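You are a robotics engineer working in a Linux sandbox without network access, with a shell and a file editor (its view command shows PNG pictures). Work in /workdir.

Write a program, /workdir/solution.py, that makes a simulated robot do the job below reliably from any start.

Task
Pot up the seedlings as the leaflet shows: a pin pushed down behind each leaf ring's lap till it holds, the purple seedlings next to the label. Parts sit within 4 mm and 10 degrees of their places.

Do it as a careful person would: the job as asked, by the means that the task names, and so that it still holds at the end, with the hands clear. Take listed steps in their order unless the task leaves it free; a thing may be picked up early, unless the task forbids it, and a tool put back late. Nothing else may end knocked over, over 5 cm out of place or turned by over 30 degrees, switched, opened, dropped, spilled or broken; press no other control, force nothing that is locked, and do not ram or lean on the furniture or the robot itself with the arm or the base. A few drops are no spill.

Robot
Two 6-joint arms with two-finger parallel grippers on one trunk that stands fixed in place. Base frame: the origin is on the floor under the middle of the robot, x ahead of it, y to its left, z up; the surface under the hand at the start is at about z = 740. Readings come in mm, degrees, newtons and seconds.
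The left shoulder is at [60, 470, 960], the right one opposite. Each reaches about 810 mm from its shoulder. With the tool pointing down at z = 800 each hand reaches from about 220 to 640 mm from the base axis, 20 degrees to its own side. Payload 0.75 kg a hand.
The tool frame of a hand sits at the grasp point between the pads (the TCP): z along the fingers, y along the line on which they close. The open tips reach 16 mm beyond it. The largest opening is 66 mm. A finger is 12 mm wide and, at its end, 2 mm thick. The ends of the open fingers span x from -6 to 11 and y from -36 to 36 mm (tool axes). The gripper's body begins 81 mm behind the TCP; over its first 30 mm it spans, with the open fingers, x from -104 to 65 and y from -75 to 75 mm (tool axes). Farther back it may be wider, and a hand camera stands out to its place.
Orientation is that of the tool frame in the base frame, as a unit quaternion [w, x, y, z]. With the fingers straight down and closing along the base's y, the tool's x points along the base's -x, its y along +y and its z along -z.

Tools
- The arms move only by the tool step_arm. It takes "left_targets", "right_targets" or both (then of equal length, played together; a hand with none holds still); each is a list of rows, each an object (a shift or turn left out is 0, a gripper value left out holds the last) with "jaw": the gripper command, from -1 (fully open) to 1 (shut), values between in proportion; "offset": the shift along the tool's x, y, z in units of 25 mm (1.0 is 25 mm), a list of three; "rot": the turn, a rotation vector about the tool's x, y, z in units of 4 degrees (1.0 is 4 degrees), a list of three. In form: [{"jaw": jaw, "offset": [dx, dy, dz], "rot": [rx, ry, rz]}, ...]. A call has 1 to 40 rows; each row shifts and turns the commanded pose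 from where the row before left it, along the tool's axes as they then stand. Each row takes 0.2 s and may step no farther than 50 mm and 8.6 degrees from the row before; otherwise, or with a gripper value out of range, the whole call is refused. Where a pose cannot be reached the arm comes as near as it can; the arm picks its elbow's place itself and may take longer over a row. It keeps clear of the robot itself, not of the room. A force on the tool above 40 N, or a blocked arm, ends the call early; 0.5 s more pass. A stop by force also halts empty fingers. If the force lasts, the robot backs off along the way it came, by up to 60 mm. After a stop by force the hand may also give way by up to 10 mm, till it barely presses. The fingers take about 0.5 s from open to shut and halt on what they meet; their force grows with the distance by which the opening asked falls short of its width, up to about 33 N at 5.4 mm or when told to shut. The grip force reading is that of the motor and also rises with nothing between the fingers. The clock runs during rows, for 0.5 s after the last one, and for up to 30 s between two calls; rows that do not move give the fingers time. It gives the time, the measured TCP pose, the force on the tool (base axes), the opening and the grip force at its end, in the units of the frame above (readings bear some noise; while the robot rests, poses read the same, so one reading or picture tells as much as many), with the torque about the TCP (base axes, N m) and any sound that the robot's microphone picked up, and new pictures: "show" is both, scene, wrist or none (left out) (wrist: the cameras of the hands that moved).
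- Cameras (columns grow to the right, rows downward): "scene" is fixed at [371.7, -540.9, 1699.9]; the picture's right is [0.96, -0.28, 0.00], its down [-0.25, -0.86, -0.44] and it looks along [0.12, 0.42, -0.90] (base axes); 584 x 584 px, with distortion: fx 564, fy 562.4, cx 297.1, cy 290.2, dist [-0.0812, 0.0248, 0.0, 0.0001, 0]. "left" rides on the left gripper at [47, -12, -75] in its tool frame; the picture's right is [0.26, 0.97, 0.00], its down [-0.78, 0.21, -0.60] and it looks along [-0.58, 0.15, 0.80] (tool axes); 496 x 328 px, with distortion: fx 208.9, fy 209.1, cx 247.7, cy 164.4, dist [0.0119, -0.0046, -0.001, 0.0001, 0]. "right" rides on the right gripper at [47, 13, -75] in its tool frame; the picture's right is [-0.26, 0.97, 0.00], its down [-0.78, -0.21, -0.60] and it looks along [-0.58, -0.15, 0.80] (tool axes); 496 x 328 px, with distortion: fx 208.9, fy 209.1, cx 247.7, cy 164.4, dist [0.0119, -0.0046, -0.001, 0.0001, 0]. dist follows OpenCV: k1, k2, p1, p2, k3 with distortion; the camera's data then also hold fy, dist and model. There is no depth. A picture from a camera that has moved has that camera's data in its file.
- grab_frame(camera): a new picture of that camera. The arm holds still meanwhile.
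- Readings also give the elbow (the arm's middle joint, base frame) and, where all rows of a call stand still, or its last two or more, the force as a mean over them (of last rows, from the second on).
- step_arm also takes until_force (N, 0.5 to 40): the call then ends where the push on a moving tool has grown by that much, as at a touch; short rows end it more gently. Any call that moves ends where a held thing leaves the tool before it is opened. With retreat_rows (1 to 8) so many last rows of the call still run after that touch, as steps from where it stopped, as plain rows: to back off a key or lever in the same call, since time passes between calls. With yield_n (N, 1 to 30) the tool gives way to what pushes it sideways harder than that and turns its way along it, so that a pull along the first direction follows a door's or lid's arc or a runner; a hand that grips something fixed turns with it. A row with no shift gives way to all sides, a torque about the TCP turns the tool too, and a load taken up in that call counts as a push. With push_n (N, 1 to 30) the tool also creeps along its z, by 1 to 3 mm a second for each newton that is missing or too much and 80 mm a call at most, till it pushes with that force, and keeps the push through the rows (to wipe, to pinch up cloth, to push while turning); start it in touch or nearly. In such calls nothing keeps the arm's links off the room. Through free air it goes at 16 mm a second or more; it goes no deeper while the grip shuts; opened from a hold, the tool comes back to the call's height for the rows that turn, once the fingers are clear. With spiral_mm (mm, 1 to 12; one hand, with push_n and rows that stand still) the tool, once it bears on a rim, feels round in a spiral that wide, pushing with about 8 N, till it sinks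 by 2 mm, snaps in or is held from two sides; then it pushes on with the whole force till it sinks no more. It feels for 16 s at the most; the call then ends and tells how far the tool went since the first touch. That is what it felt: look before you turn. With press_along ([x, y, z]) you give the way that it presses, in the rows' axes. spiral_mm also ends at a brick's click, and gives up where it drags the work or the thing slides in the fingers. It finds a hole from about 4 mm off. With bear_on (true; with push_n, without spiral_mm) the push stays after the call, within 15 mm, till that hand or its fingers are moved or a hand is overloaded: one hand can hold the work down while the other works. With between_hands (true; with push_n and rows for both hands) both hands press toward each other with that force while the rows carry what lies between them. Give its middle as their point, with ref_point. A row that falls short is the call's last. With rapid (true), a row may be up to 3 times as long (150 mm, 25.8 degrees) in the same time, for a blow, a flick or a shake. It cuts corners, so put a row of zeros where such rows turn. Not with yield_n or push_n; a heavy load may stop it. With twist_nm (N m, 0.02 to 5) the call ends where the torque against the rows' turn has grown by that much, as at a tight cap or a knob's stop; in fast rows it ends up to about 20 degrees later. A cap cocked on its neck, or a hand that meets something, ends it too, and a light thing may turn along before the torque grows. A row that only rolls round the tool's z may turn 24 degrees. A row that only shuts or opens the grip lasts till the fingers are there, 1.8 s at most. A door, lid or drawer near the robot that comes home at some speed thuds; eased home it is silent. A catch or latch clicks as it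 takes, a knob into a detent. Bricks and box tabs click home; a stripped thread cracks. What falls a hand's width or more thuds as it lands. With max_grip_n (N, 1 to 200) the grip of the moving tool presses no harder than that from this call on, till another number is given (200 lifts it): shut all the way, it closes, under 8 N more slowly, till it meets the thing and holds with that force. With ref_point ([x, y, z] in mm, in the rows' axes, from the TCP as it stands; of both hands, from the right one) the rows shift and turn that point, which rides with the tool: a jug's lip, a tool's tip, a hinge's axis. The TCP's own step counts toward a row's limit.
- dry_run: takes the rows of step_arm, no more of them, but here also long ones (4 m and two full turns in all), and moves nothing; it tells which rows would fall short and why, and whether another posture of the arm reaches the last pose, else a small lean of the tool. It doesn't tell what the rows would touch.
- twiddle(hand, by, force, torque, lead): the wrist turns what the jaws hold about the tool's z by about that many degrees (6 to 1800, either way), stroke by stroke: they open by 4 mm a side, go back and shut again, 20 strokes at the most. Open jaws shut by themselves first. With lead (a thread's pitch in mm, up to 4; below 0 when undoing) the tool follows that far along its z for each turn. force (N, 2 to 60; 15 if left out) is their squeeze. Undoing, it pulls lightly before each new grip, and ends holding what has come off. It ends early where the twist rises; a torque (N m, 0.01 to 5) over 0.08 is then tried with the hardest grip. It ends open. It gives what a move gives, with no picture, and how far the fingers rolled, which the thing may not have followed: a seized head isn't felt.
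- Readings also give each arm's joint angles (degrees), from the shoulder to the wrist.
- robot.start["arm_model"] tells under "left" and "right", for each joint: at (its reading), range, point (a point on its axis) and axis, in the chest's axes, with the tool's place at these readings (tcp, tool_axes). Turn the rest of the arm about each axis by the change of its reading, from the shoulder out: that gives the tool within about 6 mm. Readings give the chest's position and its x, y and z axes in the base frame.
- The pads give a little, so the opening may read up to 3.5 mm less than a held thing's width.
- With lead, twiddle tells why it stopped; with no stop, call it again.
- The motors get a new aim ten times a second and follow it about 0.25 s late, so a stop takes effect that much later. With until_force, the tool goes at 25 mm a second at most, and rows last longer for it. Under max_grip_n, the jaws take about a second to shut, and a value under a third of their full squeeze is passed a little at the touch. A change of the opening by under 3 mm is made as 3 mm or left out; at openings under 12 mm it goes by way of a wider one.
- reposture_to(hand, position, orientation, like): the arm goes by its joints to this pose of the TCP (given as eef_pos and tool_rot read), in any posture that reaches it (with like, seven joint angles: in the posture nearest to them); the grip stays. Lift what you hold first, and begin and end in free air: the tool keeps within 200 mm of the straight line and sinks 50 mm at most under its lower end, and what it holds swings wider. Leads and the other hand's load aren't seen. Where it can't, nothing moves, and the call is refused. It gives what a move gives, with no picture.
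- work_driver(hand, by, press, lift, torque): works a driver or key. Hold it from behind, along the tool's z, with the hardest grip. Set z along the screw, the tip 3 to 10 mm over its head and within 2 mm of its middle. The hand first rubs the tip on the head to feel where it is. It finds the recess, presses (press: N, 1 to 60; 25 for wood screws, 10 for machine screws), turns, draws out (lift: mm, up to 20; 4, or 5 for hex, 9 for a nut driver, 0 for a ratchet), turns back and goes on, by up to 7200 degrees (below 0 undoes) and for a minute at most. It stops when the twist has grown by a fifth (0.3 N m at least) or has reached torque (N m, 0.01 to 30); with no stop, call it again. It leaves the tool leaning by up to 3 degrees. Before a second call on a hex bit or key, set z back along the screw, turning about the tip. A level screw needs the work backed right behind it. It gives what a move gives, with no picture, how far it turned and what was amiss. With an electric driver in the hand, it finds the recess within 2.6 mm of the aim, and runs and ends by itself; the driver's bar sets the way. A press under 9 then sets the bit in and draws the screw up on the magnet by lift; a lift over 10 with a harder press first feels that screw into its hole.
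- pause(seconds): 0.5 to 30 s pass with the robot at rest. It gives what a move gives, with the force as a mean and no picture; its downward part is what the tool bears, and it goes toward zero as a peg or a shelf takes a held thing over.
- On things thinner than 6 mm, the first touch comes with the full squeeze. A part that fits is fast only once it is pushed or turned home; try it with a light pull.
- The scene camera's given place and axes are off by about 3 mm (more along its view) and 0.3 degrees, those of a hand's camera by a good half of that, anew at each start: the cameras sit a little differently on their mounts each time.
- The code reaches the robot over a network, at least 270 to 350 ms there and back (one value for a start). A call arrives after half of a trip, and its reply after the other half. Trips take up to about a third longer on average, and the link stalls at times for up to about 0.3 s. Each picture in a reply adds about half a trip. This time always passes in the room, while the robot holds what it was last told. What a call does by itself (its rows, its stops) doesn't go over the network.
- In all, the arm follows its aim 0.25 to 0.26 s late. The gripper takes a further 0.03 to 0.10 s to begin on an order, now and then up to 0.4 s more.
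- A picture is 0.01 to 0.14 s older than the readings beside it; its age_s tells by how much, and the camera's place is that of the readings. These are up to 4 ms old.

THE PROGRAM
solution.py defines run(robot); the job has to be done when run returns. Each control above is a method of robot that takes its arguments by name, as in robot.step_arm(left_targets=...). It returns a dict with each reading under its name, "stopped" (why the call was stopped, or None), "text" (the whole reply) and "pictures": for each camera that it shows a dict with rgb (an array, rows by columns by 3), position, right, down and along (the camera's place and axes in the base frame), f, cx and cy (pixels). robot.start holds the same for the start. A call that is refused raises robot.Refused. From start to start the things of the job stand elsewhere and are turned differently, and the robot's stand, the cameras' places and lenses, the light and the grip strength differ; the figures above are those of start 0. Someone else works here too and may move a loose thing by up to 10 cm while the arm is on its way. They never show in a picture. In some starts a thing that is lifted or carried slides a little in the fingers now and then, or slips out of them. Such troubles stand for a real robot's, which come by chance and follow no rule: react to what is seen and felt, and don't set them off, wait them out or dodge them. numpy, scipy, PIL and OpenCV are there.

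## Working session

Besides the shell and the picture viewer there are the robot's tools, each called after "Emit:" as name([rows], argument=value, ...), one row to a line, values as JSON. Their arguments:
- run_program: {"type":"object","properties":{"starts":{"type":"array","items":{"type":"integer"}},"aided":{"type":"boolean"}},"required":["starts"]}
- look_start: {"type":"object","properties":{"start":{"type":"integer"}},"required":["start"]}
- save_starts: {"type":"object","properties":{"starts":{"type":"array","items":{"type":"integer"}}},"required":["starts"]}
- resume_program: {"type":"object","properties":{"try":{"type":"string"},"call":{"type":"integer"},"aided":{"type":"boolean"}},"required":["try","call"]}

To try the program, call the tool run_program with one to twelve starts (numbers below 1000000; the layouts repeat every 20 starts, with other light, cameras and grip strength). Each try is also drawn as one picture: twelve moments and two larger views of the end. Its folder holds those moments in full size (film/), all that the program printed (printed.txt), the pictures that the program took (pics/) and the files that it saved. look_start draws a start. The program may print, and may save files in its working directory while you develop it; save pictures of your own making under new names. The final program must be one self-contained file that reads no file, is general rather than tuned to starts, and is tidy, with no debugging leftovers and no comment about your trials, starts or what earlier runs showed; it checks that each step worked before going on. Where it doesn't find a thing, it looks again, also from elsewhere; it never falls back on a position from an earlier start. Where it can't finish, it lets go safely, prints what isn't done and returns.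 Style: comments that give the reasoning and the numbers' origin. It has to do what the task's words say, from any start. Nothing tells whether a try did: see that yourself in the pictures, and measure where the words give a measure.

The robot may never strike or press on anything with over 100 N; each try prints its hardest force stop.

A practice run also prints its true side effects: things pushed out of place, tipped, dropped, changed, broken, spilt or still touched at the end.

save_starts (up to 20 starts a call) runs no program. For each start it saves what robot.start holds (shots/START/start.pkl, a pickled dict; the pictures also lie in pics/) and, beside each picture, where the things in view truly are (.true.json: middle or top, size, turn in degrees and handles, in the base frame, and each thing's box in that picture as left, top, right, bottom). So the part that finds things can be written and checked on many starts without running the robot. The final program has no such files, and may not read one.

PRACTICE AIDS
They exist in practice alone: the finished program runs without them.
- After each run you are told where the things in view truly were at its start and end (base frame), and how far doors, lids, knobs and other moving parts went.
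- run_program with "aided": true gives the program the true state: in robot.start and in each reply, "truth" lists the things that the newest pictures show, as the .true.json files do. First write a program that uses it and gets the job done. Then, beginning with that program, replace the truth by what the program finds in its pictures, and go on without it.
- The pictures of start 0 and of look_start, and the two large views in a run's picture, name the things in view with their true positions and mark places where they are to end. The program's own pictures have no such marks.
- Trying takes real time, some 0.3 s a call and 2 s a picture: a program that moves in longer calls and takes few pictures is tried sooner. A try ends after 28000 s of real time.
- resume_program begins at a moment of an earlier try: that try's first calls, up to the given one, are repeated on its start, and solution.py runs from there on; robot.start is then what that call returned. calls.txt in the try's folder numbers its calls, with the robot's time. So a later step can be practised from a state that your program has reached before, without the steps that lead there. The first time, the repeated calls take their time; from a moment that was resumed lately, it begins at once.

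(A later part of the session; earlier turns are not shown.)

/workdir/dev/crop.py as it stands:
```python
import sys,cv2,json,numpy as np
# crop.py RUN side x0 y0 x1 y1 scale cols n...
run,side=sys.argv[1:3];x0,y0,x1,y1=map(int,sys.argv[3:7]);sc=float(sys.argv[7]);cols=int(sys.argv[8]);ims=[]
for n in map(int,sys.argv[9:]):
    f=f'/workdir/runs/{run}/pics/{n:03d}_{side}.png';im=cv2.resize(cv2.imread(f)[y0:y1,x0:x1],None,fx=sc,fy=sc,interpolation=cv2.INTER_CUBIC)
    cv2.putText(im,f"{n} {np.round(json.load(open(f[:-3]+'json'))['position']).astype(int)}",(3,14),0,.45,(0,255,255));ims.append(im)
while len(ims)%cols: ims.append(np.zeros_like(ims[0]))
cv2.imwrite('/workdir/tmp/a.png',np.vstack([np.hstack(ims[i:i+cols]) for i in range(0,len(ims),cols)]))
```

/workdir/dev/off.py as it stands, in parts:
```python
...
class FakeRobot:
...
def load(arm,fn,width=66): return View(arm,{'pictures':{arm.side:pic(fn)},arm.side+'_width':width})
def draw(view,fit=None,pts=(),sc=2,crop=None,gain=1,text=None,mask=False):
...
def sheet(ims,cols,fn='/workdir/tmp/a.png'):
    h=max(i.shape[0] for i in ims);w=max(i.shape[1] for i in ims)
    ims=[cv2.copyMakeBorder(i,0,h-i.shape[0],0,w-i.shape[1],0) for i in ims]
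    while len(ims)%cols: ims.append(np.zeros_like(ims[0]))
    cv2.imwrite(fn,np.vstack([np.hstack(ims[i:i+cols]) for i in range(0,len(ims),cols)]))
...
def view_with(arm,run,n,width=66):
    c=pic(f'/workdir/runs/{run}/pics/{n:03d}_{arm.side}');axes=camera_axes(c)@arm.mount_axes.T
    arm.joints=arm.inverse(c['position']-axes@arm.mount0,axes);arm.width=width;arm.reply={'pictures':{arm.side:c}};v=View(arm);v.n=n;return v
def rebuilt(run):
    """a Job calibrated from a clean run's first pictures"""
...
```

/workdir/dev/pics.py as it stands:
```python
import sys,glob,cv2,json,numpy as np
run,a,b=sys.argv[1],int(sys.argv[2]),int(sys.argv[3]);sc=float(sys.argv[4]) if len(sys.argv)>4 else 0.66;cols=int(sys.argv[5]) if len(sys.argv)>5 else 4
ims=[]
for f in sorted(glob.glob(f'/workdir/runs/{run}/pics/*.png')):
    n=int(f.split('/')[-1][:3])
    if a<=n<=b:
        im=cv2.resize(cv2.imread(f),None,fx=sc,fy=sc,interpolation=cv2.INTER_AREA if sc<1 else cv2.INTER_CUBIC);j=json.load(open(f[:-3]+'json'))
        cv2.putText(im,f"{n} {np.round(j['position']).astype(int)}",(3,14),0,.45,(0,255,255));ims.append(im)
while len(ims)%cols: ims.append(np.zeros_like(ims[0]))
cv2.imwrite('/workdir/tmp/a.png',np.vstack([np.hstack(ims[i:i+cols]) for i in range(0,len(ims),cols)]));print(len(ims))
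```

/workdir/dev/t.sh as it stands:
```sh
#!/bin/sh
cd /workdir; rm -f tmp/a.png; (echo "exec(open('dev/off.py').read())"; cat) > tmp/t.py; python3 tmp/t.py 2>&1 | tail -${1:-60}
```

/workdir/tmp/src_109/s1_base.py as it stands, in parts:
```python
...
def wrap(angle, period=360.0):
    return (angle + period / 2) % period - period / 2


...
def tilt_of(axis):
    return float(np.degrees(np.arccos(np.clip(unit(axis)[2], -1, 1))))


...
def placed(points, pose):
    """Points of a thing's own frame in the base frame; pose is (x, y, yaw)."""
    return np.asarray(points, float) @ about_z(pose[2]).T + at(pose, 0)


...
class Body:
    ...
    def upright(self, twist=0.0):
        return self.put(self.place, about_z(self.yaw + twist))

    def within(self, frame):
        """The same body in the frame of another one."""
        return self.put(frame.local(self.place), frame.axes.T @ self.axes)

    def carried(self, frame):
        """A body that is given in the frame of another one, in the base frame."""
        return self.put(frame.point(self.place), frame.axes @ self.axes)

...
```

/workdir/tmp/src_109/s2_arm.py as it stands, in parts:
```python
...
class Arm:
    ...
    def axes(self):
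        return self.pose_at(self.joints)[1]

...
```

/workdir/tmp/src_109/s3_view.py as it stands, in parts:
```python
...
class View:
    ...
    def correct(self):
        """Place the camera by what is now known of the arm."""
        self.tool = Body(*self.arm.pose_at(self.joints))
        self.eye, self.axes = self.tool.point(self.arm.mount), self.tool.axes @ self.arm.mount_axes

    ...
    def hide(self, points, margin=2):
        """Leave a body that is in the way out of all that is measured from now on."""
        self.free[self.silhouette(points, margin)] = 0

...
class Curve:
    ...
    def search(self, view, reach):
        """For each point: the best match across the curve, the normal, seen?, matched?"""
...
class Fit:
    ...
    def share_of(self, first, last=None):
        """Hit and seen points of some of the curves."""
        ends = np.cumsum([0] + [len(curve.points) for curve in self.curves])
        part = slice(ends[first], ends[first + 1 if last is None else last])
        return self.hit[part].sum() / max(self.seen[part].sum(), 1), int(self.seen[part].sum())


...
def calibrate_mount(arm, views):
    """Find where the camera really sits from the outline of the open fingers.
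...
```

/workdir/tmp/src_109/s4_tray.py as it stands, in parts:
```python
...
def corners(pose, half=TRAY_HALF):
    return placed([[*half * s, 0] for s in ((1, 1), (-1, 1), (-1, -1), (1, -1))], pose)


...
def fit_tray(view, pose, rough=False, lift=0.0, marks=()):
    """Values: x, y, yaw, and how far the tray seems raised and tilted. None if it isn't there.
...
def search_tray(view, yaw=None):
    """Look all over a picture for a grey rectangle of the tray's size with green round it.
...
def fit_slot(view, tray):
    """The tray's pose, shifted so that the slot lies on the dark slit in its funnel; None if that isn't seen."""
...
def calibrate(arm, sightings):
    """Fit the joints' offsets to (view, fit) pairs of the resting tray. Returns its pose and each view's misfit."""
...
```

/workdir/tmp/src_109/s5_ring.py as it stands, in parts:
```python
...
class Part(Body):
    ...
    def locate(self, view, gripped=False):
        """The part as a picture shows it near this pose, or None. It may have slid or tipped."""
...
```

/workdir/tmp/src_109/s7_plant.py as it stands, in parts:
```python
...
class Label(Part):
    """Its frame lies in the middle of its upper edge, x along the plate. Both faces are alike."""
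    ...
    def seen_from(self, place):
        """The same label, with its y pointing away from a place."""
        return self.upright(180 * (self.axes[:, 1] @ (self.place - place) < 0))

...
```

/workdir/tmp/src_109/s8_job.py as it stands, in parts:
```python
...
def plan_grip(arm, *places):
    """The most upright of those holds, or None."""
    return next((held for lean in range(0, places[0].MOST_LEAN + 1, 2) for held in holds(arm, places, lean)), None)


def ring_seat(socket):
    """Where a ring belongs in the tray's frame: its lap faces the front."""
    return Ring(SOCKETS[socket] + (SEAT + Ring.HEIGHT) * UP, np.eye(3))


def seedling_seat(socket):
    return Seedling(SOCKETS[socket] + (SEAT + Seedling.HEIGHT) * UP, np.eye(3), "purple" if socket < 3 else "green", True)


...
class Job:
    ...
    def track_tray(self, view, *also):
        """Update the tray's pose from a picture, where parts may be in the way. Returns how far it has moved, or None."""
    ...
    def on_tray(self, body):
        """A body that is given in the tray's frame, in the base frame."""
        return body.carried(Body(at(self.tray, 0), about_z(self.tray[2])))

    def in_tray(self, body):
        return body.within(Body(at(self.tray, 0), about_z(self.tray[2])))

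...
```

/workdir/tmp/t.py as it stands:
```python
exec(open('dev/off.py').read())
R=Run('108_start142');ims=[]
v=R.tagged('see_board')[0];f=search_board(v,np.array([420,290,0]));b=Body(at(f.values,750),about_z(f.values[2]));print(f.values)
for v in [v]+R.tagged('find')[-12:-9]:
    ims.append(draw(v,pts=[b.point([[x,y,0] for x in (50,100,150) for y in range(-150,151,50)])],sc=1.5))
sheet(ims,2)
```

```bash
cd /workdir && sed -n '1,/^class Mat/p' src/s4*.py; python3 dev/pics.py 109_start154 404 417 0.8 4
```

```text
# ---------------------------------------------------------------------------
# The tray. Its frame: x along the rows, y from the front toward the label.
# The sizes of all things were measured in hand camera pictures.
# ---------------------------------------------------------------------------
TABLE = 740.0
BOARD = TABLE + 8  # top of both boards
PLATE = TABLE + 12  # top of the tray's plate, whose edge is 8 mm thick
COLLAR = PLATE + 10
SEAT = PLATE + 2  # what stands in a collar rests at this height
TRAY_HALF = np.array([115.0, 90.0])
SOCKETS = np.array([[x, y, 0.0] for y in (25, -45) for x in (70, 0, -70)])  # label's row first
SLOT = np.array([0.0, 75.0, TABLE + 34])
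BOARD_HALF = np.array([150.0, 125.0])
HOLDERS = np.array([[x, -85.0, 0.0] for x in range(-110, 111, 44)])  # of the pins, in their board's frame


def corners(pose, half=TRAY_HALF):
    return placed([[*half * s, 0] for s in ((1, 1), (-1, 1), (-1, -1), (1, -1))], pose)


def plate_edges(view, outline, top):
    """The outline of a plate 8 mm thick: where its side shows, that is the side's lower edge."""
    for a, b in zip(outline, np.roll(outline, -1, 0)):
        yield line(a, b, 50) + UP * (top - 8 * (np.cross(b - a, view.eye - a)[2] < 0))


def rectangles(view, inside, outside, half, centre, z):
    """Poses of the three best rectangles of a size, with one image high inside and another round them."""
    cell, yaws, scores = 5.0, np.arange(0, 180, 5), []
    x, y = np.meshgrid(*[np.arange(-42, 43) * cell] * 2, indexing="ij")
    (inside, seen, grid), (outside, _, _) = (view.plan(image, centre, z, 350, cell) for image in (inside, outside))
    for c, s, _ in map(heading, yaws):
        beyond = np.maximum(np.abs(c * x + s * y) - half[0], np.abs(c * y - s * x) - half[1])
        scores.append(local_mean(outside, seen, (beyond > 3) & (beyond < 22), 0.3) + local_mean(inside, seen, beyond < -3, 0.4))
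    return [np.r_[grid[i, j, :2], yaws[k]] for k, i, j in peaks(np.array(scores), 3, 7)]


def tray_curves(view, values, marks):
    """The plate's outline on the green mat, the tops of the collars' dark walls, and further curves in its frame."""
    curves = [Curve(edge, view.greenness, "rise", 3) for edge in plate_edges(view, corners(values[:3]), PLATE)]
    for socket in placed(SOCKETS, values[:3]):
        near = bearing(view.eye - socket)
        curves.append(Curve(arc(at(socket, COLLAR - 0.3), 23.75, near, 70, 12), view.light, "fall", 4))
        curves.append(Curve(arc(at(socket, COLLAR - 2.5), 20.25, near + 180, 70, 12), view.light, "rise", 4))
    curves += [Curve(placed(mark.points, values), mark.image, mark.kind, mark.least, mark.free) for mark in marks]
    return shifted(curves, at(values, PLATE), *values[3:])


def fit_tray(view, pose, rough=False, lift=0.0, marks=()):
    """Values: x, y, yaw, and how far the tray seems raised and tilted. None if it isn't there.

    `rough` allows for an arm that is not calibrated yet.
    """
    level = [15, 4, 4] if rough else [1.5, 0.4, 0.4]
    fit = Fit(view, lambda v: tray_curves(view, v, ())[:4], [*pose, 0, 0, 0], [15, 15, 5, *level],
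              (20, 14, 8, 4) if rough else (10, 6, 4), np.array([*pose, lift, 0, 0]))
    fit = Fit(view, lambda v: tray_curves(view, v, marks), [*pose, 0, 0, 0], [30, 30, 10, *level], (5, 3, 2, 2), fit.values)
    (outline, outline_seen), (inner, inner_seen) = fit.share_of(0, 4), fit.share_of(4, len(fit.curves))
    # The collars tell front from back. Once that is known they may be hidden, if the outline is clear.
    plain = not rough and (inner_seen < 10 or outline > 0.8 and outline_seen > 30)
    good = outline > 0.5 and outline_seen > 15 and (inner > 0.5 or plain)
    return fit if good and fit.scatter[:2].max() < 1.5 else None


def search_tray(view, yaw=None):
    """Look all over a picture for a grey rectangle of the tray's size with green round it.

    `yaw` is the turn that it had before; without it, the arm is taken as not calibrated yet.
    """
    green, fits, rough = np.clip(view.greenness - view.grey(view.greenness), -30, 30), [], yaw is None
    for lift in (0, -25, 25) if rough else (0,):  # a camera that is tilted sees it too large or small
        for pose in rectangles(view, -np.abs(green), np.maximum(green, 0), TRAY_HALF, (470, 40), PLATE + lift):
            yaws = (pose[2], pose[2] - 180) if rough else (yaw + wrap(pose[2] - yaw, 180),)
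            fits += [fit_tray(view, np.r_[pose[:2], one], rough, lift) for one in yaws]
    return max(filter(None, fits), key=lambda fit: fit.hit.sum(), default=None)


def fit_slot(view, tray):
    """The tray's pose, shifted so that the slot lies on the dark slit in its funnel; None if that isn't seen."""
    def slit(shift):
        outline = corners(np.r_[placed(SLOT, tray)[:2] + shift, tray[2]], np.array([7.3, 1.4])) + (SLOT[2] - 2) * UP
        return [Curve(line(*edge), view.light, "rise", 8) for edge in zip(outline, np.roll(outline, -1, 0), (10, 3) * 2)]

    guess = max(itertools.product(np.arange(-5, 5.1, 0.5), repeat=2), key=lambda shift: strength(view, slit(shift), 6))
    fit = Fit(view, slit, guess, [1, 1], (1.5, 1.5))
    return tray + np.r_[fit.values, 0] if fit.share > 0.6 and fit.hit.sum() > 12 else None


def search_board(view, centre):
    """The pins' board, from its edge along the pins and the two corners there, or None."""
    def outline(values):
        _, near, along, far = plate_edges(view, corners(values, BOARD_HALF), BOARD)
        return [Curve(edge, view.warmth, "fall", 6) for edge in (along, near, far[:14])]  # a card stands on the rest

    fits = [Fit(view, outline, [x, y, wrap(yaw, 90)], [25, 25, 5], (24, 14, 8, 4, 3))
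            for x, y, yaw in rectangles(view, view.wood(), -view.wood(), BOARD_HALF, centre, BOARD)]
    fits = [fit for fit in fits if all(share > 0.6 and seen > 12 for share, seen in map(fit.share_of, (0, 1)))]
    return max(fits, key=lambda fit: fit.hit.sum(), default=None)


def calibrate(arm, sightings):
    """Fit the joints' offsets to (view, fit) pairs of the resting tray. Returns its pose and each view's misfit."""
    measured = []  # the hand's pose in the tray's frame
    for view, fit in sightings:
        x, y, yaw, lift, tilt_x, tilt_y = fit.values
        axes = turn([tilt_x, tilt_y, 0]) @ about_z(yaw)
        measured.append((view.joints, axes.T @ (fit.tool.place - [x, y, PLATE + lift]), axes.T @ fit.tool.axes))
    first = sightings[-1][1].values[:3]

    def misses(v):
        error, pose = v[:9], v[9:]
        parts = []
        for joints, place, axes in measured:
            true_place, true_axes = arm.pose_at(joints, error)
            parts += [(placed(place, pose) + PLATE * UP - true_place) / 0.6,
                      turn_of(about_z(pose[2]) @ axes @ true_axes.T) / 0.15]
        # As the robot's description says, the readings are some degrees off but only some
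        # millimetres at the tips.
        parts += [error / [1.5, 0.5, 0.7, 4, 2, 3, 20, 20, 20],
                  (arm.pose_at(joints, error)[0] - arm.forward(joints)[0]) / 8,
                  (pose - first) / 100]
        return np.concatenate(parts)

    solution = least_squares(misses, np.r_[arm.error, first], loss="soft_l1", f_scale=1.5)
    arm.error = solution.x[:9]
    for view, _ in sightings:
        view.correct()
    return solution.x[9:], np.abs(solution.fun[:6 * len(measured)]).reshape(-1, 6).max(1)


class Mat:
16
```

Emit:
save_starts(starts=[154,153,151])

```text
shots/154: start.pkl, pics/000_scene.true.json, pics/000_right.true.json, pics/000_left.true.json
shots/153: start.pkl, pics/000_scene.true.json, pics/000_right.true.json, pics/000_left.true.json
shots/151: start.pkl, pics/000_scene.true.json, pics/000_right.true.json, pics/000_left.true.json
```

View /workdir/tmp/a.png

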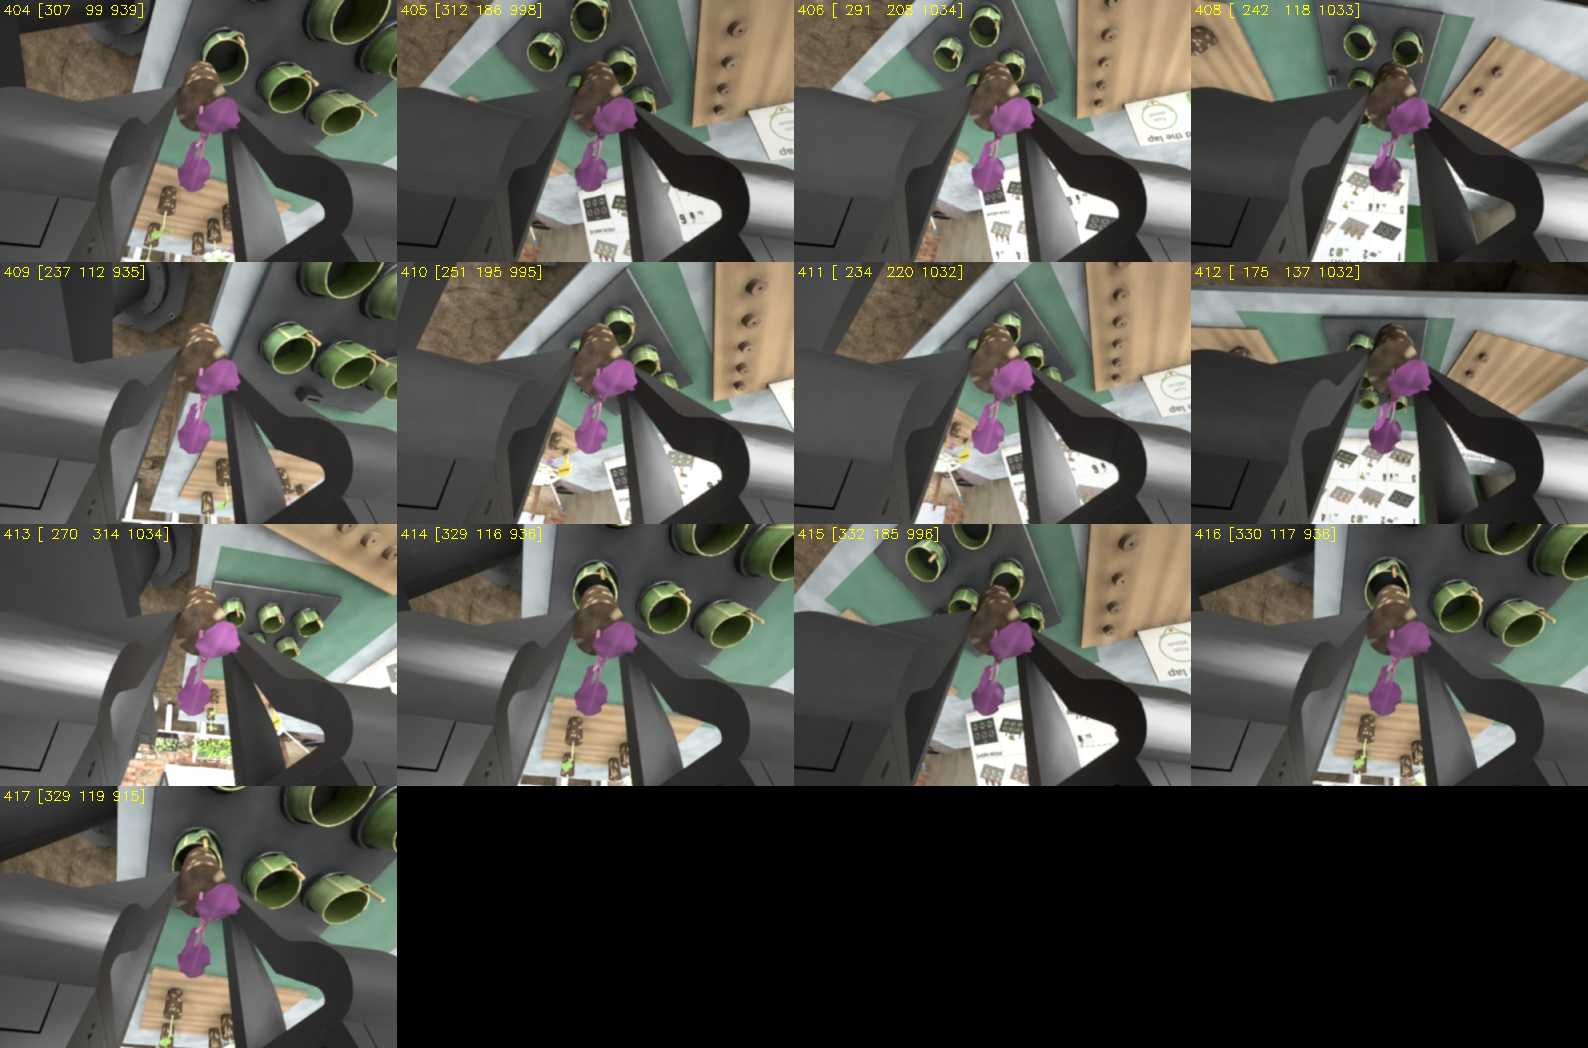

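```bash
cd /workdir && dev/t.sh <<'E'
run='109_start154'
start=pickle.load(open(f'/workdir/shots/154/start.pkl','rb'));j=Job(FakeRobot(start));ims=[]
for arm in j.right,j.left:
    arm.mount0=arm.mount.copy()
    N=sorted(int(f.split('/')[-1][:3]) for f in glob.glob(f'/workdir/runs/{run}/pics/*_{arm.side}.png'))[1:14]
    print(N);N=N[:9]
    V=[view_with(arm,run,n) for n in N];tray=search_tray(V[0]).values[:3];calibrate_mount(arm,V)
    for _ in range(2):
        S=[]
        for v in V[:7]:
            v.correct();f=fit_tray(v,tray,rough=True) or search_tray(v)
            if f: f.values[2]=tray[2]+wrap(f.values[2]-tray[2]);S.append((v,f));tray,m=calibrate(arm,S)
            if _ and arm is j.right: v.correct();ims.append(draw(v,fit_tray(v,tray,rough=True),sc=1,text=v.n))
    print(arm.side,tray,m,arm.error,arm.mount-arm.mount0)
arm=j.right
for n in 381,426,540,546,584:
    j.tray=np.array([415,100,-179.]);j.seated={('ring',k):ring_seat(k) for k in range(6)}
    v=view_with(arm,run,n);print(n,j.track_tray(v),j.tray);f=fit_tray(v,[415,100,-179.],rough=True);print(f and f.values)
    ims.append(draw(v,fit_tray(v,j.tray),pts=[corners([415,100,-179])+PLATE*UP],sc=1,text=n))
sheet(ims,3)
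E
```

```text
[3, 5, 7, 8, 10, 11, 13, 14, 16, 381, 382, 383, 389]
right [499.31  38.36 -91.23] [  2.05 115.45   2.83   1.96   1.29   2.14   0.84] [  8.73  -0.52   0.36   1.83  -1.98  -0.46  65.93 -57.23  -2.46] [ 1.65  1.27 -3.72]
[19, 21, 23, 24, 26, 27, 29, 30, 32, 33, 35, 36, 45]
left [ 511.91   27.38 -100.54] [2.15 1.44 1.74 1.81 1.53 3.37 3.38] [-0.03  0.47 -0.25  0.46  0.21  0.54 -0.66 -0.9   2.5 ] [-1.57 -0.07  1.14]
381 42.68941411508427 [ 391.87   94.91 -170.16]
None
426 42.77198932506274 [ 391.8    95.13 -170.09]
None
540 42.90761955032436 [ 391.93   94.94 -170.03]
None
546 40.57579406177313 [ 392.71   95.89 -170.54]
[ 392.56   96.02 -170.2    -1.67    0.77   -0.21]
584 42.33407916863962 [ 392.25   95.28 -170.08]
None
```

View /workdir/tmp/a.png

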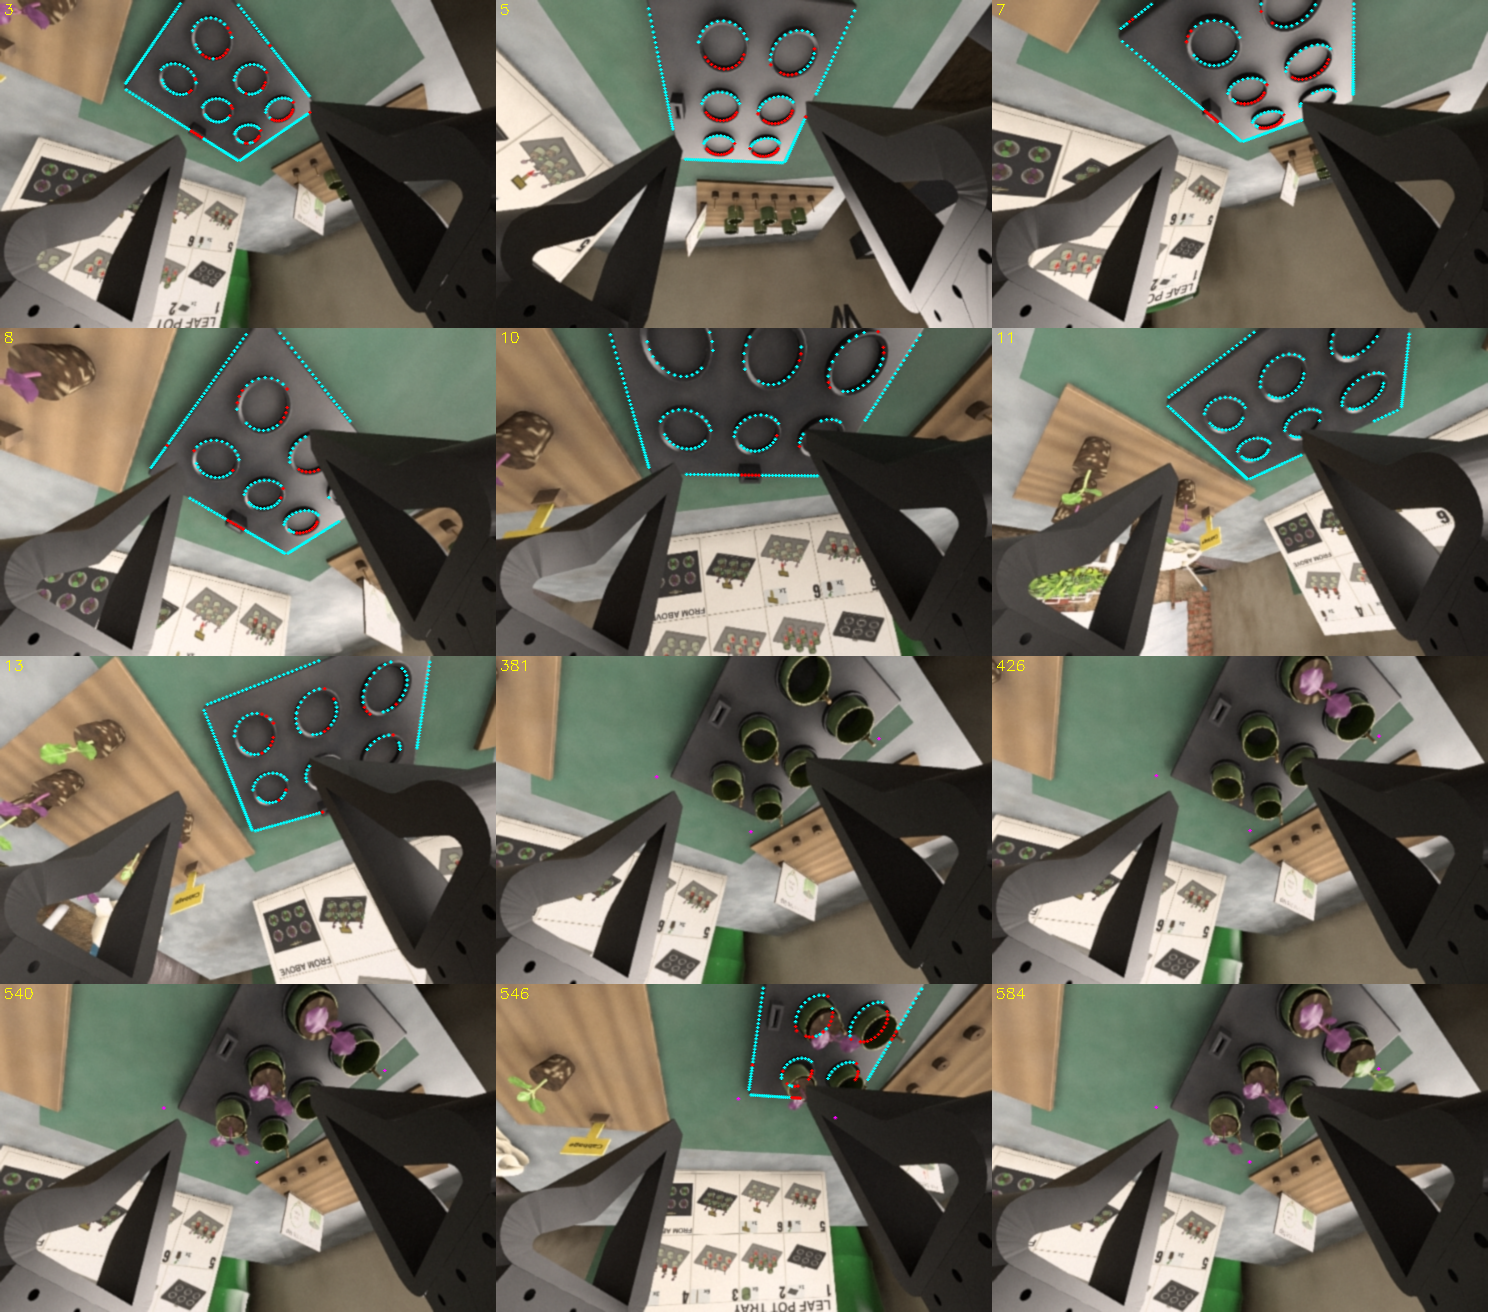

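```bash
cd /workdir && dev/t.sh <<'E'
run='109_start154'
start=pickle.load(open(f'/workdir/shots/154/start.pkl','rb'));j=Job(FakeRobot(start));ims=[]
for arm in j.right,:
    arm.mount0=arm.mount.copy()
    N=sorted(int(f.split('/')[-1][:3]) for f in glob.glob(f'/workdir/runs/{run}/pics/*_{arm.side}.png'))[1:10]
    V=[view_with(arm,run,n) for n in N];tray=search_tray(V[0]).values[:3];calibrate_mount(arm,V)
    for _ in range(2):
        S=[]
        for v in V[:7]:
            v.correct();f0=fit_tray(v,tray,rough=True);f=f0 or search_tray(v)
            if f: f.values[2]=tray[2]+wrap(f.values[2]-tray[2]);S.append((v,f));tray,m=calibrate(arm,S);print(v.n,bool(f0),f.values,[tuple(np.round(f.share_of(k),1)) for k in range(4)],arm.error[[0,6,7]])
    S=[s for s,x in zip(S,m) if x<6];print(calibrate(arm,S),arm.error)
import re
for st in range(146,156):
    P=[(int(f.split('/')[-1][:3]),np.array(json.load(open(f))['position'])) for f in sorted(glob.glob(f'/workdir/runs/109_start{st}/pics/*left.json'))]
    print(st,[(a[0],b[0]) for a,b in zip(P,P[1:]) if b[0]-a[0]>6 and np.linalg.norm(a[1]-b[1])<14 and a[1][2]>935])
print([(f.split('/')[-1][:3],*np.round(json.load(open(f))['position']).astype(int).tolist()) for f in sorted(glob.glob(f'/workdir/runs/109_start154/pics/*right.json')) if 660<int(f.split('/')[-1][:3])<735])
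print([(f.split('/')[-1][:3],*np.round(json.load(open(f))['position']).astype(int).tolist()) for f in sorted(glob.glob(f'/workdir/runs/109_start151/pics/*right.json'))[-32:]])
E
```

```text
3 True [ 516.02   12.39 -100.53   -4.89   -2.82    0.52] [(np.float64(0.9), np.float64(50.0)), (np.float64(1.0), np.float64(47.0)), (np.float64(1.0), np.float64(37.0)), (np.float64(1.0), np.float64(38.0))] [-0.15 -2.41 -7.16]
5 False [ 506.19  -43.7  -100.69   -2.07    0.08   -0.37] [(np.float64(1.0), np.float64(31.0)), (np.float64(0.0), np.float64(50.0)), (np.float64(1.0), np.float64(28.0)), (np.float64(0.0), np.float64(0.0))] [ 11.12  78.78 -79.96]
7 True [492.68  26.97 -93.11   0.05   1.18   1.52] [(np.float64(0.8), np.float64(50.0)), (np.float64(1.0), np.float64(30.0)), (np.float64(1.0), np.float64(30.0)), (np.float64(0.8), np.float64(11.0))] [  8.26  55.13 -52.04]
8 True [498.02  38.24 -92.91   1.44   0.09  -0.46] [(np.float64(0.8), np.float64(39.0)), (np.float64(1.0), np.float64(27.0)), (np.float64(1.0), np.float64(23.0)), (np.float64(1.0), np.float64(46.0))] [  9.39  68.76 -65.53]
10 True [496.63  35.24 -90.71   0.61  -0.09  -0.26] [(np.float64(0.8), np.float64(39.0)), (np.float64(1.0), np.float64(22.0)), (np.float64(0.0), np.float64(0.0)), (np.float64(1.0), np.float64(36.0))] [  8.8   72.98 -62.96]
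11 True [506.19  33.86 -91.04   0.3   -0.24  -0.42] [(np.float64(1.0), np.float64(28.0)), (np.float64(1.0), np.float64(28.0)), (np.float64(1.0), np.float64(24.0)), (np.float64(1.0), np.float64(50.0))] [  8.66  74.7  -49.23]
13 True [509.7   45.76 -91.24  -0.15  -0.04  -0.17] [(np.float64(1.0), np.float64(24.0)), (np.float64(1.0), np.float64(26.0)), (np.float64(1.0), np.float64(28.0)), (np.float64(1.0), np.float64(50.0))] [  8.69  65.64 -57.03]
3 True [499.29  38.   -91.33  -0.24  -0.2    0.28] [(np.float64(0.9), np.float64(50.0)), (np.float64(1.0), np.float64(47.0)), (np.float64(1.0), np.float64(37.0)), (np.float64(1.0), np.float64(38.0))] [-0.15 -2.15 -7.26]
5 False [ 505.86  -43.12 -100.63   -1.54    0.29   -0.31] [(np.float64(1.0), np.float64(31.0)), (np.float64(0.0), np.float64(50.0)), (np.float64(1.0), np.float64(28.0)), (np.float64(0.0), np.float64(0.0))] [ 0.32 -7.92  4.02]
7 False [ 535.45   28.45 -127.53    3.66    9.85    9.18] [(np.float64(0.9), np.float64(50.0)), (np.float64(1.0), np.float64(30.0)), (np.float64(1.0), np.float64(30.0)), (np.float64(0.7), np.float64(11.0))] [  8.28  55.66 -51.73]
8 True [499.07  38.29 -93.28   1.55   0.08  -0.48] [(np.float64(0.8), np.float64(39.0)), (np.float64(1.0), np.float64(27.0)), (np.float64(1.0), np.float64(23.0)), (np.float64(1.0), np.float64(46.0))] [  9.48  69.33 -66.08]
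10 True [496.63  35.3  -90.9    0.7   -0.03  -0.25] [(np.float64(0.8), np.float64(39.0)), (np.float64(1.0), np.float64(22.0)), (np.float64(0.0), np.float64(0.0)), (np.float64(1.0), np.float64(36.0))] [  8.84  73.23 -63.18]
11 True [506.41  33.71 -91.21   0.55  -0.16  -0.46] [(np.float64(1.0), np.float64(28.0)), (np.float64(1.0), np.float64(28.0)), (np.float64(1.0), np.float64(24.0)), (np.float64(1.0), np.float64(50.0))] [  8.66  74.7  -49.22]
13 True [509.94  45.52 -91.41  -0.12  -0.06  -0.17] [(np.float64(1.0), np.float64(24.0)), (np.float64(1.0), np.float64(26.0)), (np.float64(1.0), np.float64(28.0)), (np.float64(1.0), np.float64(50.0))] [  8.73  65.93 -57.23]
(array([515.9 ,  24.95, -99.97]), array([2.24, 3.19, 1.44, 0.97, 1.62, 0.58])) [-0.2  -0.45  0.14  1.91 -1.84 -0.66 -0.72 -6.59 -3.01]
146 []
147 []
148 []
149 []
150 []
151 []
152 [(405, 420)]
153 []
154 [(524, 534)]
155 []
[('673', 348, -8, 991), ('674', 342, -18, 1033), ('675', 414, -74, 1036), ('676', 203, 66, 1032), ('677', 271, -77, 1037), ('678', 385, -50, 1035), ('679', 352, -34, 1034), ('680', 357, -272, 1010), ('681', 385, -310, 1009), ('682', 536, -214, 919), ('688', 407, -43, 950), ('689', 384, -67, 928), ('713', 407, -47, 882), ('721', 547, -213, 918), ('722', 364, -33, 995), ('723', 350, -5, 995), ('724', 385, -55, 999), ('725', 337, -2, 996), ('726', 538, -208, 922), ('727', 362, -34, 998), ('729', 352, -6, 998), ('730', 386, -54, 999), ('731', 336, -3, 998), ('732', 541, -245, 1008), ('733', 390, -310, 1012), ('734', 407, -223, 1007)]
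[('683', 349, -335, 1012), ('685', 503, -252, 940), ('689', 365, -55, 965), ('690', 343, -69, 956), ('705', 368, -53, 910), ('707', 367, -53, 956), ('708', 324, -33, 1000), ('709', 376, -67, 999), ('710', 348, -59, 1001), ('711', 327, -34, 1000), ('712', 374, -66, 1000), ('713', 319, -36, 999), ('714', 350, -64, 1010), ('715', 371, -56, 939), ('721', 366, -54, 968), ('722', 334, -71, 950), ('749', 357, -51, 906), ('751', 357, -51, 952), ('752', 325, -34, 1002), ('753', 376, -67, 999), ('754', 347, -59, 1000), ('755', 326, -34, 1000), ('756', 375, -68, 999), ('757', 318, -34, 1000), ('758', 339, -62, 1009), ('759', 366, -51, 940), ('760', 361, -51, 951), ('765', 368, -55, 966), ('766', 356, -66, 959), ('788', 381, -54, 908), ('790', 380, -56, 951), ('791', 326, -31, 1002)]
```

```bash
cd /workdir && python3 dev/crop.py 109_start151 right 130 0 370 230 1.3 5 685 689 690 705 707 708 709 715 722 749 751 766 788 790 791; cp tmp/a.png tmp/b.png;  python3 dev/crop.py 109_start154 right 130 0 370 230 1.3 5 682 688 689 713 721; python3 -c "
import cv2,numpy as np
cv2.imwrite('/workdir/tmp/a.png',np.vstack([cv2.imread('/workdir/tmp/b.png'),cv2.imread('/workdir/tmp/a.png')]))"; sed -n '/^class Label/,$p' src/s7*.py; grep -n "def share_of" -A8 src/s3*.py
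```

```text
class Label(Part):
    """Its frame lies in the middle of its upper edge, x along the plate. Both faces are alike."""

    NAME, HEIGHT, PERIOD, MOST_LEAN = "label", 82.0, 180, 50
    # Held by the middle of its plate, its point stays in the picture even if the hand leans far.
    IN_HAND, PIVOT = np.array([2.5, 0.0, 9.0]), -14 * UP
    FACINGS = (90,)  # held by its edges, so that the hand may lean as far as the reach asks for
    OPENING, GRIP, CARRY = OPEN, (0.0, 6), 930.0
    LOOK = 40.0
    SIDE = np.array([[0, 0, -82], [2, 0, -82], [7.1, 0, -74], [7.1, 0, -58], [7.1, 0, -31.7], [27.7, 0, -31.7], [27.7, 0, 0]])
    OUTLINE = np.r_[SIDE, SIDE[::-1] * [-1, 1, 1]]

    def hulls(self):
        pieces = self.OUTLINE[5:9], self.OUTLINE[np.abs(self.OUTLINE[:, 0]) < 8]  # plate and stem
        return [self.point([p + [0, y, 0] for p in piece for y in (-1, 1)]) for piece in pieces]

    def fit(self, view, spread=(8, 8, 3, 2, 2, 15), reaches=(10, 7, 4, 2.5, 2), gripped=False, loose=False):
        spread = (8, 8, 8, 15, 15, 15) if loose else spread
        tint, eye, edges = view.tint("yellow"), self.local(view.eye), []
        shown = self.OUTLINE if gripped else self.OUTLINE[3:-3]  # a holder or the slot hides its end
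        for a, b in zip(shown, shown[1:]):
            # Of an edge that is turned toward the camera, the far face makes the outline.
            far = np.cross([0, 1, 0], b - a) @ (eye - a) > 0
            edges.append(line(a, b, 8 if np.linalg.norm(b - a) > 5 else 2) + [0, np.sign(eye[1]) * (-1.2 if far else 1.2), 0])

        def outline(values):
            return [Curve(self.moved(values).point(edge), tint, "fall" if eye[1] < 0 else "rise", 8) for edge in edges]

        fit = Fit(view, outline, np.zeros(6), spread, reaches)
        label = self.moved(fit.values)
        label.match = fit
        return label if fit.share > 0.7 and fit.hit.sum() > 24 else None

    def fit_held(self, view):
        return self.fit(view, (3, 3, 3, 6, 6, 3), gripped=True)

    def seen_from(self, place):
        """The same label, with its y pointing away from a place."""
        return self.upright(180 * (self.axes[:, 1] @ (self.place - place) < 0))

    @classmethod
    def search(cls, view, centre, half, level=BOARD):
        """The upright label: a yellow patch, and the pose near it that covers it best."""
        # Unlike wood and leaves, it has as much red as green, also where it is overexposed.
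        yellow = (view.tint("yellow") - np.abs(view.greenness - view.grey(view.greenness)) > 15) & (view.free > 0)
        _, patches, stats, middles = cv2.connectedComponentsWithStats(yellow.astype(np.uint8))
        found = []
        for index in 1 + np.nonzero(stats[1:, cv2.CC_STAT_AREA] > 120)[0]:
            top = at(view.on_level(middles[index], level + cls.HEIGHT - 21), level + cls.HEIGHT)

            def overlap(label):
                plate, stem = (view.silhouette(hull) for hull in label.hulls())
                return ((plate | stem) & (patches == index)).sum() / ((plate | stem) | (patches == index)).sum()

            if apart(top, centre) < half:
                found.append(max((cls(top, about_z(yaw)) for yaw in range(0, 180, 6)), key=overlap).fit(view))
        return cls.distinct(found)


214:    def share_of(self, first, last=None):
215-        """Hit and seen points of some of the curves."""
216-        ends = np.cumsum([0] + [len(curve.points) for curve in self.curves])
217-        part = slice(ends[first], ends[first + 1 if last is None else last])
218-        return self.hit[part].sum() / max(self.seen[part].sum(), 1), int(self.seen[part].sum())
219-
220-
221-def shifted(curves, pivot, lift, tilt_x, tilt_y):
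222-    """Curves of a model that is raised and tilted about a point."""
```

View /workdir/tmp/a.png

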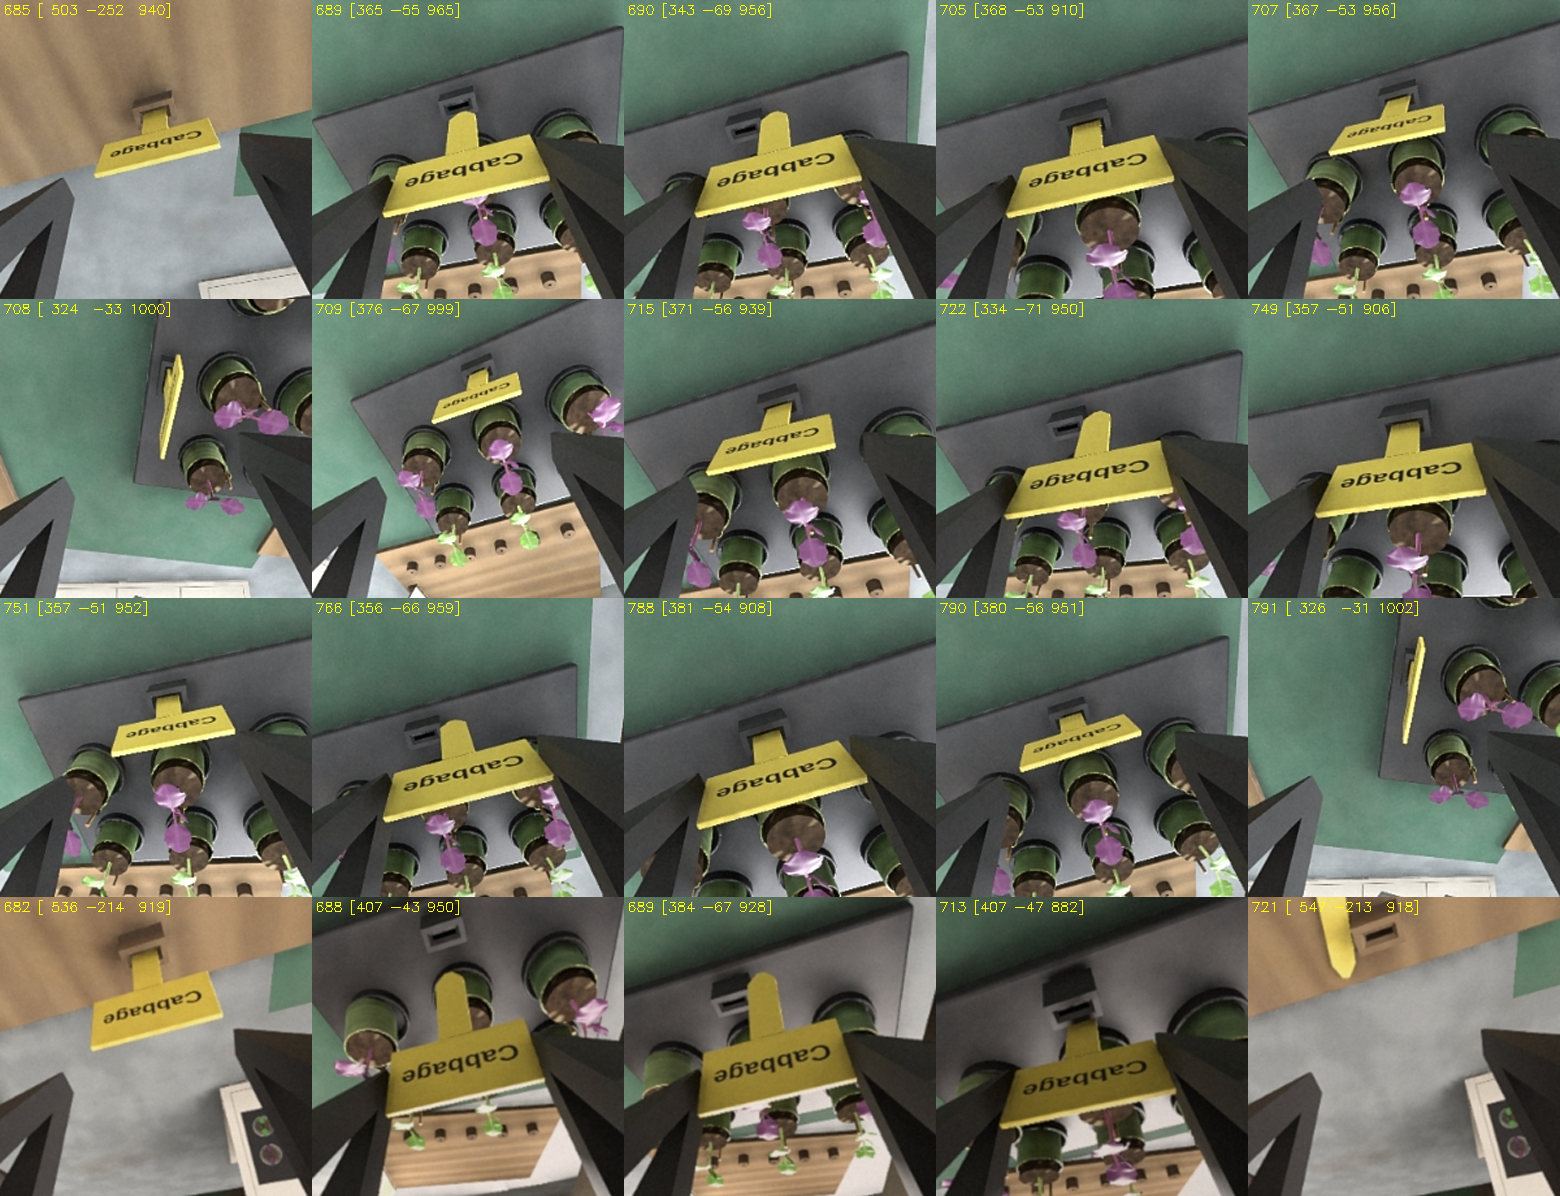

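```bash
cd /workdir && sed -n '1,66p' src/s5*.py; dev/t.sh <<'E'
run='109_start154'
j,start=rebuilt(run);arm=j.right;ims=[]
j.seated={('ring',k):ring_seat(k) for k in range(6)};j.seated.update({('seedling',k):seedling_seat(k) for k in range(6)})
j.tray=np.array([415,100,-179.])
v=view_with(arm,run,679);f=search_tray(v,j.tray[2]);print(f.values);j.tray=tray=f.values[:3]
v=view_with(arm,run,682);l=Label.search(v,(601,-225),100)[0].seen_from(arm.shoulder);l=l.locate(v);print(l.place,l.yaw,l.tilt)
seat = j.in_tray(j.on_tray(Label(SLOT + 62 * UP, np.eye(3))).seen_from(arm.shoulder))
held=plan_grip(arm,l.upright(),j.on_tray(seat));print('lean',tilt_of(-held.axes.T[:,2]))
v=view_with(arm,run,688,54);p=held.carried(v.tool).locate(v,gripped=True);held=p.within(v.tool);print(held.place,held.foot,p.tilt);p.hide(v);print(j.track_tray(v),j.tray)
ims.append(draw(v,p.match,pts=[placed(SLOT,tray)],crop=(130,0,370,230)))
for n in 689,713:
    v=view_with(arm,run,n,54);c=fit_slot(v,tray);print('slot',c);p=held.carried(v.tool).locate(v,gripped=True);print(p and (p.foot,p.within(v.tool).foot,p.tilt),held.carried(v.tool).foot,placed(SLOT,tray))
    ims.append(draw(v,p and p.match,pts=[placed(SLOT,tray)]+([placed(SLOT,c)] if c is not None else []),crop=(130,0,370,230)))
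sheet(ims,3)
E
```

```text
# ---------------------------------------------------------------------------
# The parts. Each kind knows its shape, how it looks and how it is to be held:
#   HEIGHT   of its frame's origin above its foot
#   IN_HAND  where that origin, or else the point PIVOT, is to lie in the tool frame
#   FACINGS  directions in its own frame that the hand may face, the best first
#   OPENING  of the fingers that come down on it; GRIP: the opening and force that hold it
#   CARRY    height of the TCP at which it clears all that can be in its way
#   LOOK     how far above the grip the hand takes a last picture; HOVERS: the same above its seat
#   PERIOD   the turn after which it is the same again
# ---------------------------------------------------------------------------

class Part(Body):
    colour, sure, MOST_LEAN, PIVOT = None, True, 30, np.zeros(3)

    @property
    def foot(self):
        return self.point([0, 0, -self.HEIGHT])

    def hide(self, view):
        for hull in self.hulls():
            view.hide(hull, 3)

    def is_like(self, other):
        return (self.NAME, self.colour) == (other.NAME, other.colour)

    def off(self, other):
        """How far it is from another pose: in mm, and in degrees of turn and of tilt."""
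        return (np.linalg.norm(self.place - other.place), abs(wrap(self.yaw - other.yaw, self.PERIOD)),
                abs(self.tilt - other.tilt))

    def locate(self, view, gripped=False):
        """The part as a picture shows it near this pose, or None. It may have slid or tipped."""
        part = self.fit_held(view) if gripped else self.fit(view)
        if part:
            return part
        # Starts 8 mm and 15 degrees apart are close enough for the fit to catch.
        starts = itertools.product((0, -8, 8), (0,) if gripped else (0, -8, 8), (0, -8, 8), (0, -15, 15))
        found = (self.put(self.place + view.tool.axes @ shift, turn(tip * view.tool.axes[:, 1]) @ self.axes)
                 .fit(view, gripped=gripped, loose=True) for *shift, tip in starts)
        found = (part for part in found if part and (not gripped or part.lies_in(view.tool)))
        return max(found, key=lambda part: part.match.hit.sum(), default=None)

    def lies_in(self, hand):
        """Whether it is where the pads can hold it: between them, along them, and short of their ends."""
        held = self.within(hand)
        return abs(held.place[1] - self.IN_HAND[1]) < 4 and abs(held.axes[1, 2]) < 0.15 and held.place[2] < TIP[2]

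    def squashed(self, points, view, share):
        """Points of the part in the base frame, when the fingers squash it by that share of its width."""
        across = view.tool.axes[:, 1]
        return self.point(points) - share * np.outer(points @ self.axes.T @ across, across)

    @classmethod
    def distinct(cls, found):
        """Drop what was found twice or not at all."""
        parts = []
        for part in filter(None, found):
            if all(apart(part.place, other.place) > 20 for other in parts):
                parts.append(part)
        return parts


class Ring(Part):
    """Its frame lies in the middle of its rim, the lap toward -y."""

    NAME, HEIGHT, RADIUS, PERIOD = "ring", 34.0, 19.0, 360
[ 391.8    95.4  -170.1    -0.37    0.12    0.01]
[ 626.52 -195.93  832.06] -81.54715362552967 0.5233862114905744
lean 18.000000000176318
[-0.6  -0.11 -4.41] [25.07 -0.44 73.47] 0.20454041324448208
1.441475235690588 [ 391.37   94.48 -170.27]
slot [ 390.88   93.3  -170.1 ]
(array([385.35,  -4.43, 789.9 ]), array([24.18, -1.25, 75.95]), 0.8202351208551977) [384.83  -6.16 791.99] [404.69  21.52 774.  ]
slot [ 390.28   93.87 -170.1 ]
(array([401.86,  33.43, 765.07]), array([ 4.09, -1.33, 60.6 ]), 22.121011894527726) [402.49  17.46 746.32] [404.69  21.52 774.  ]
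```

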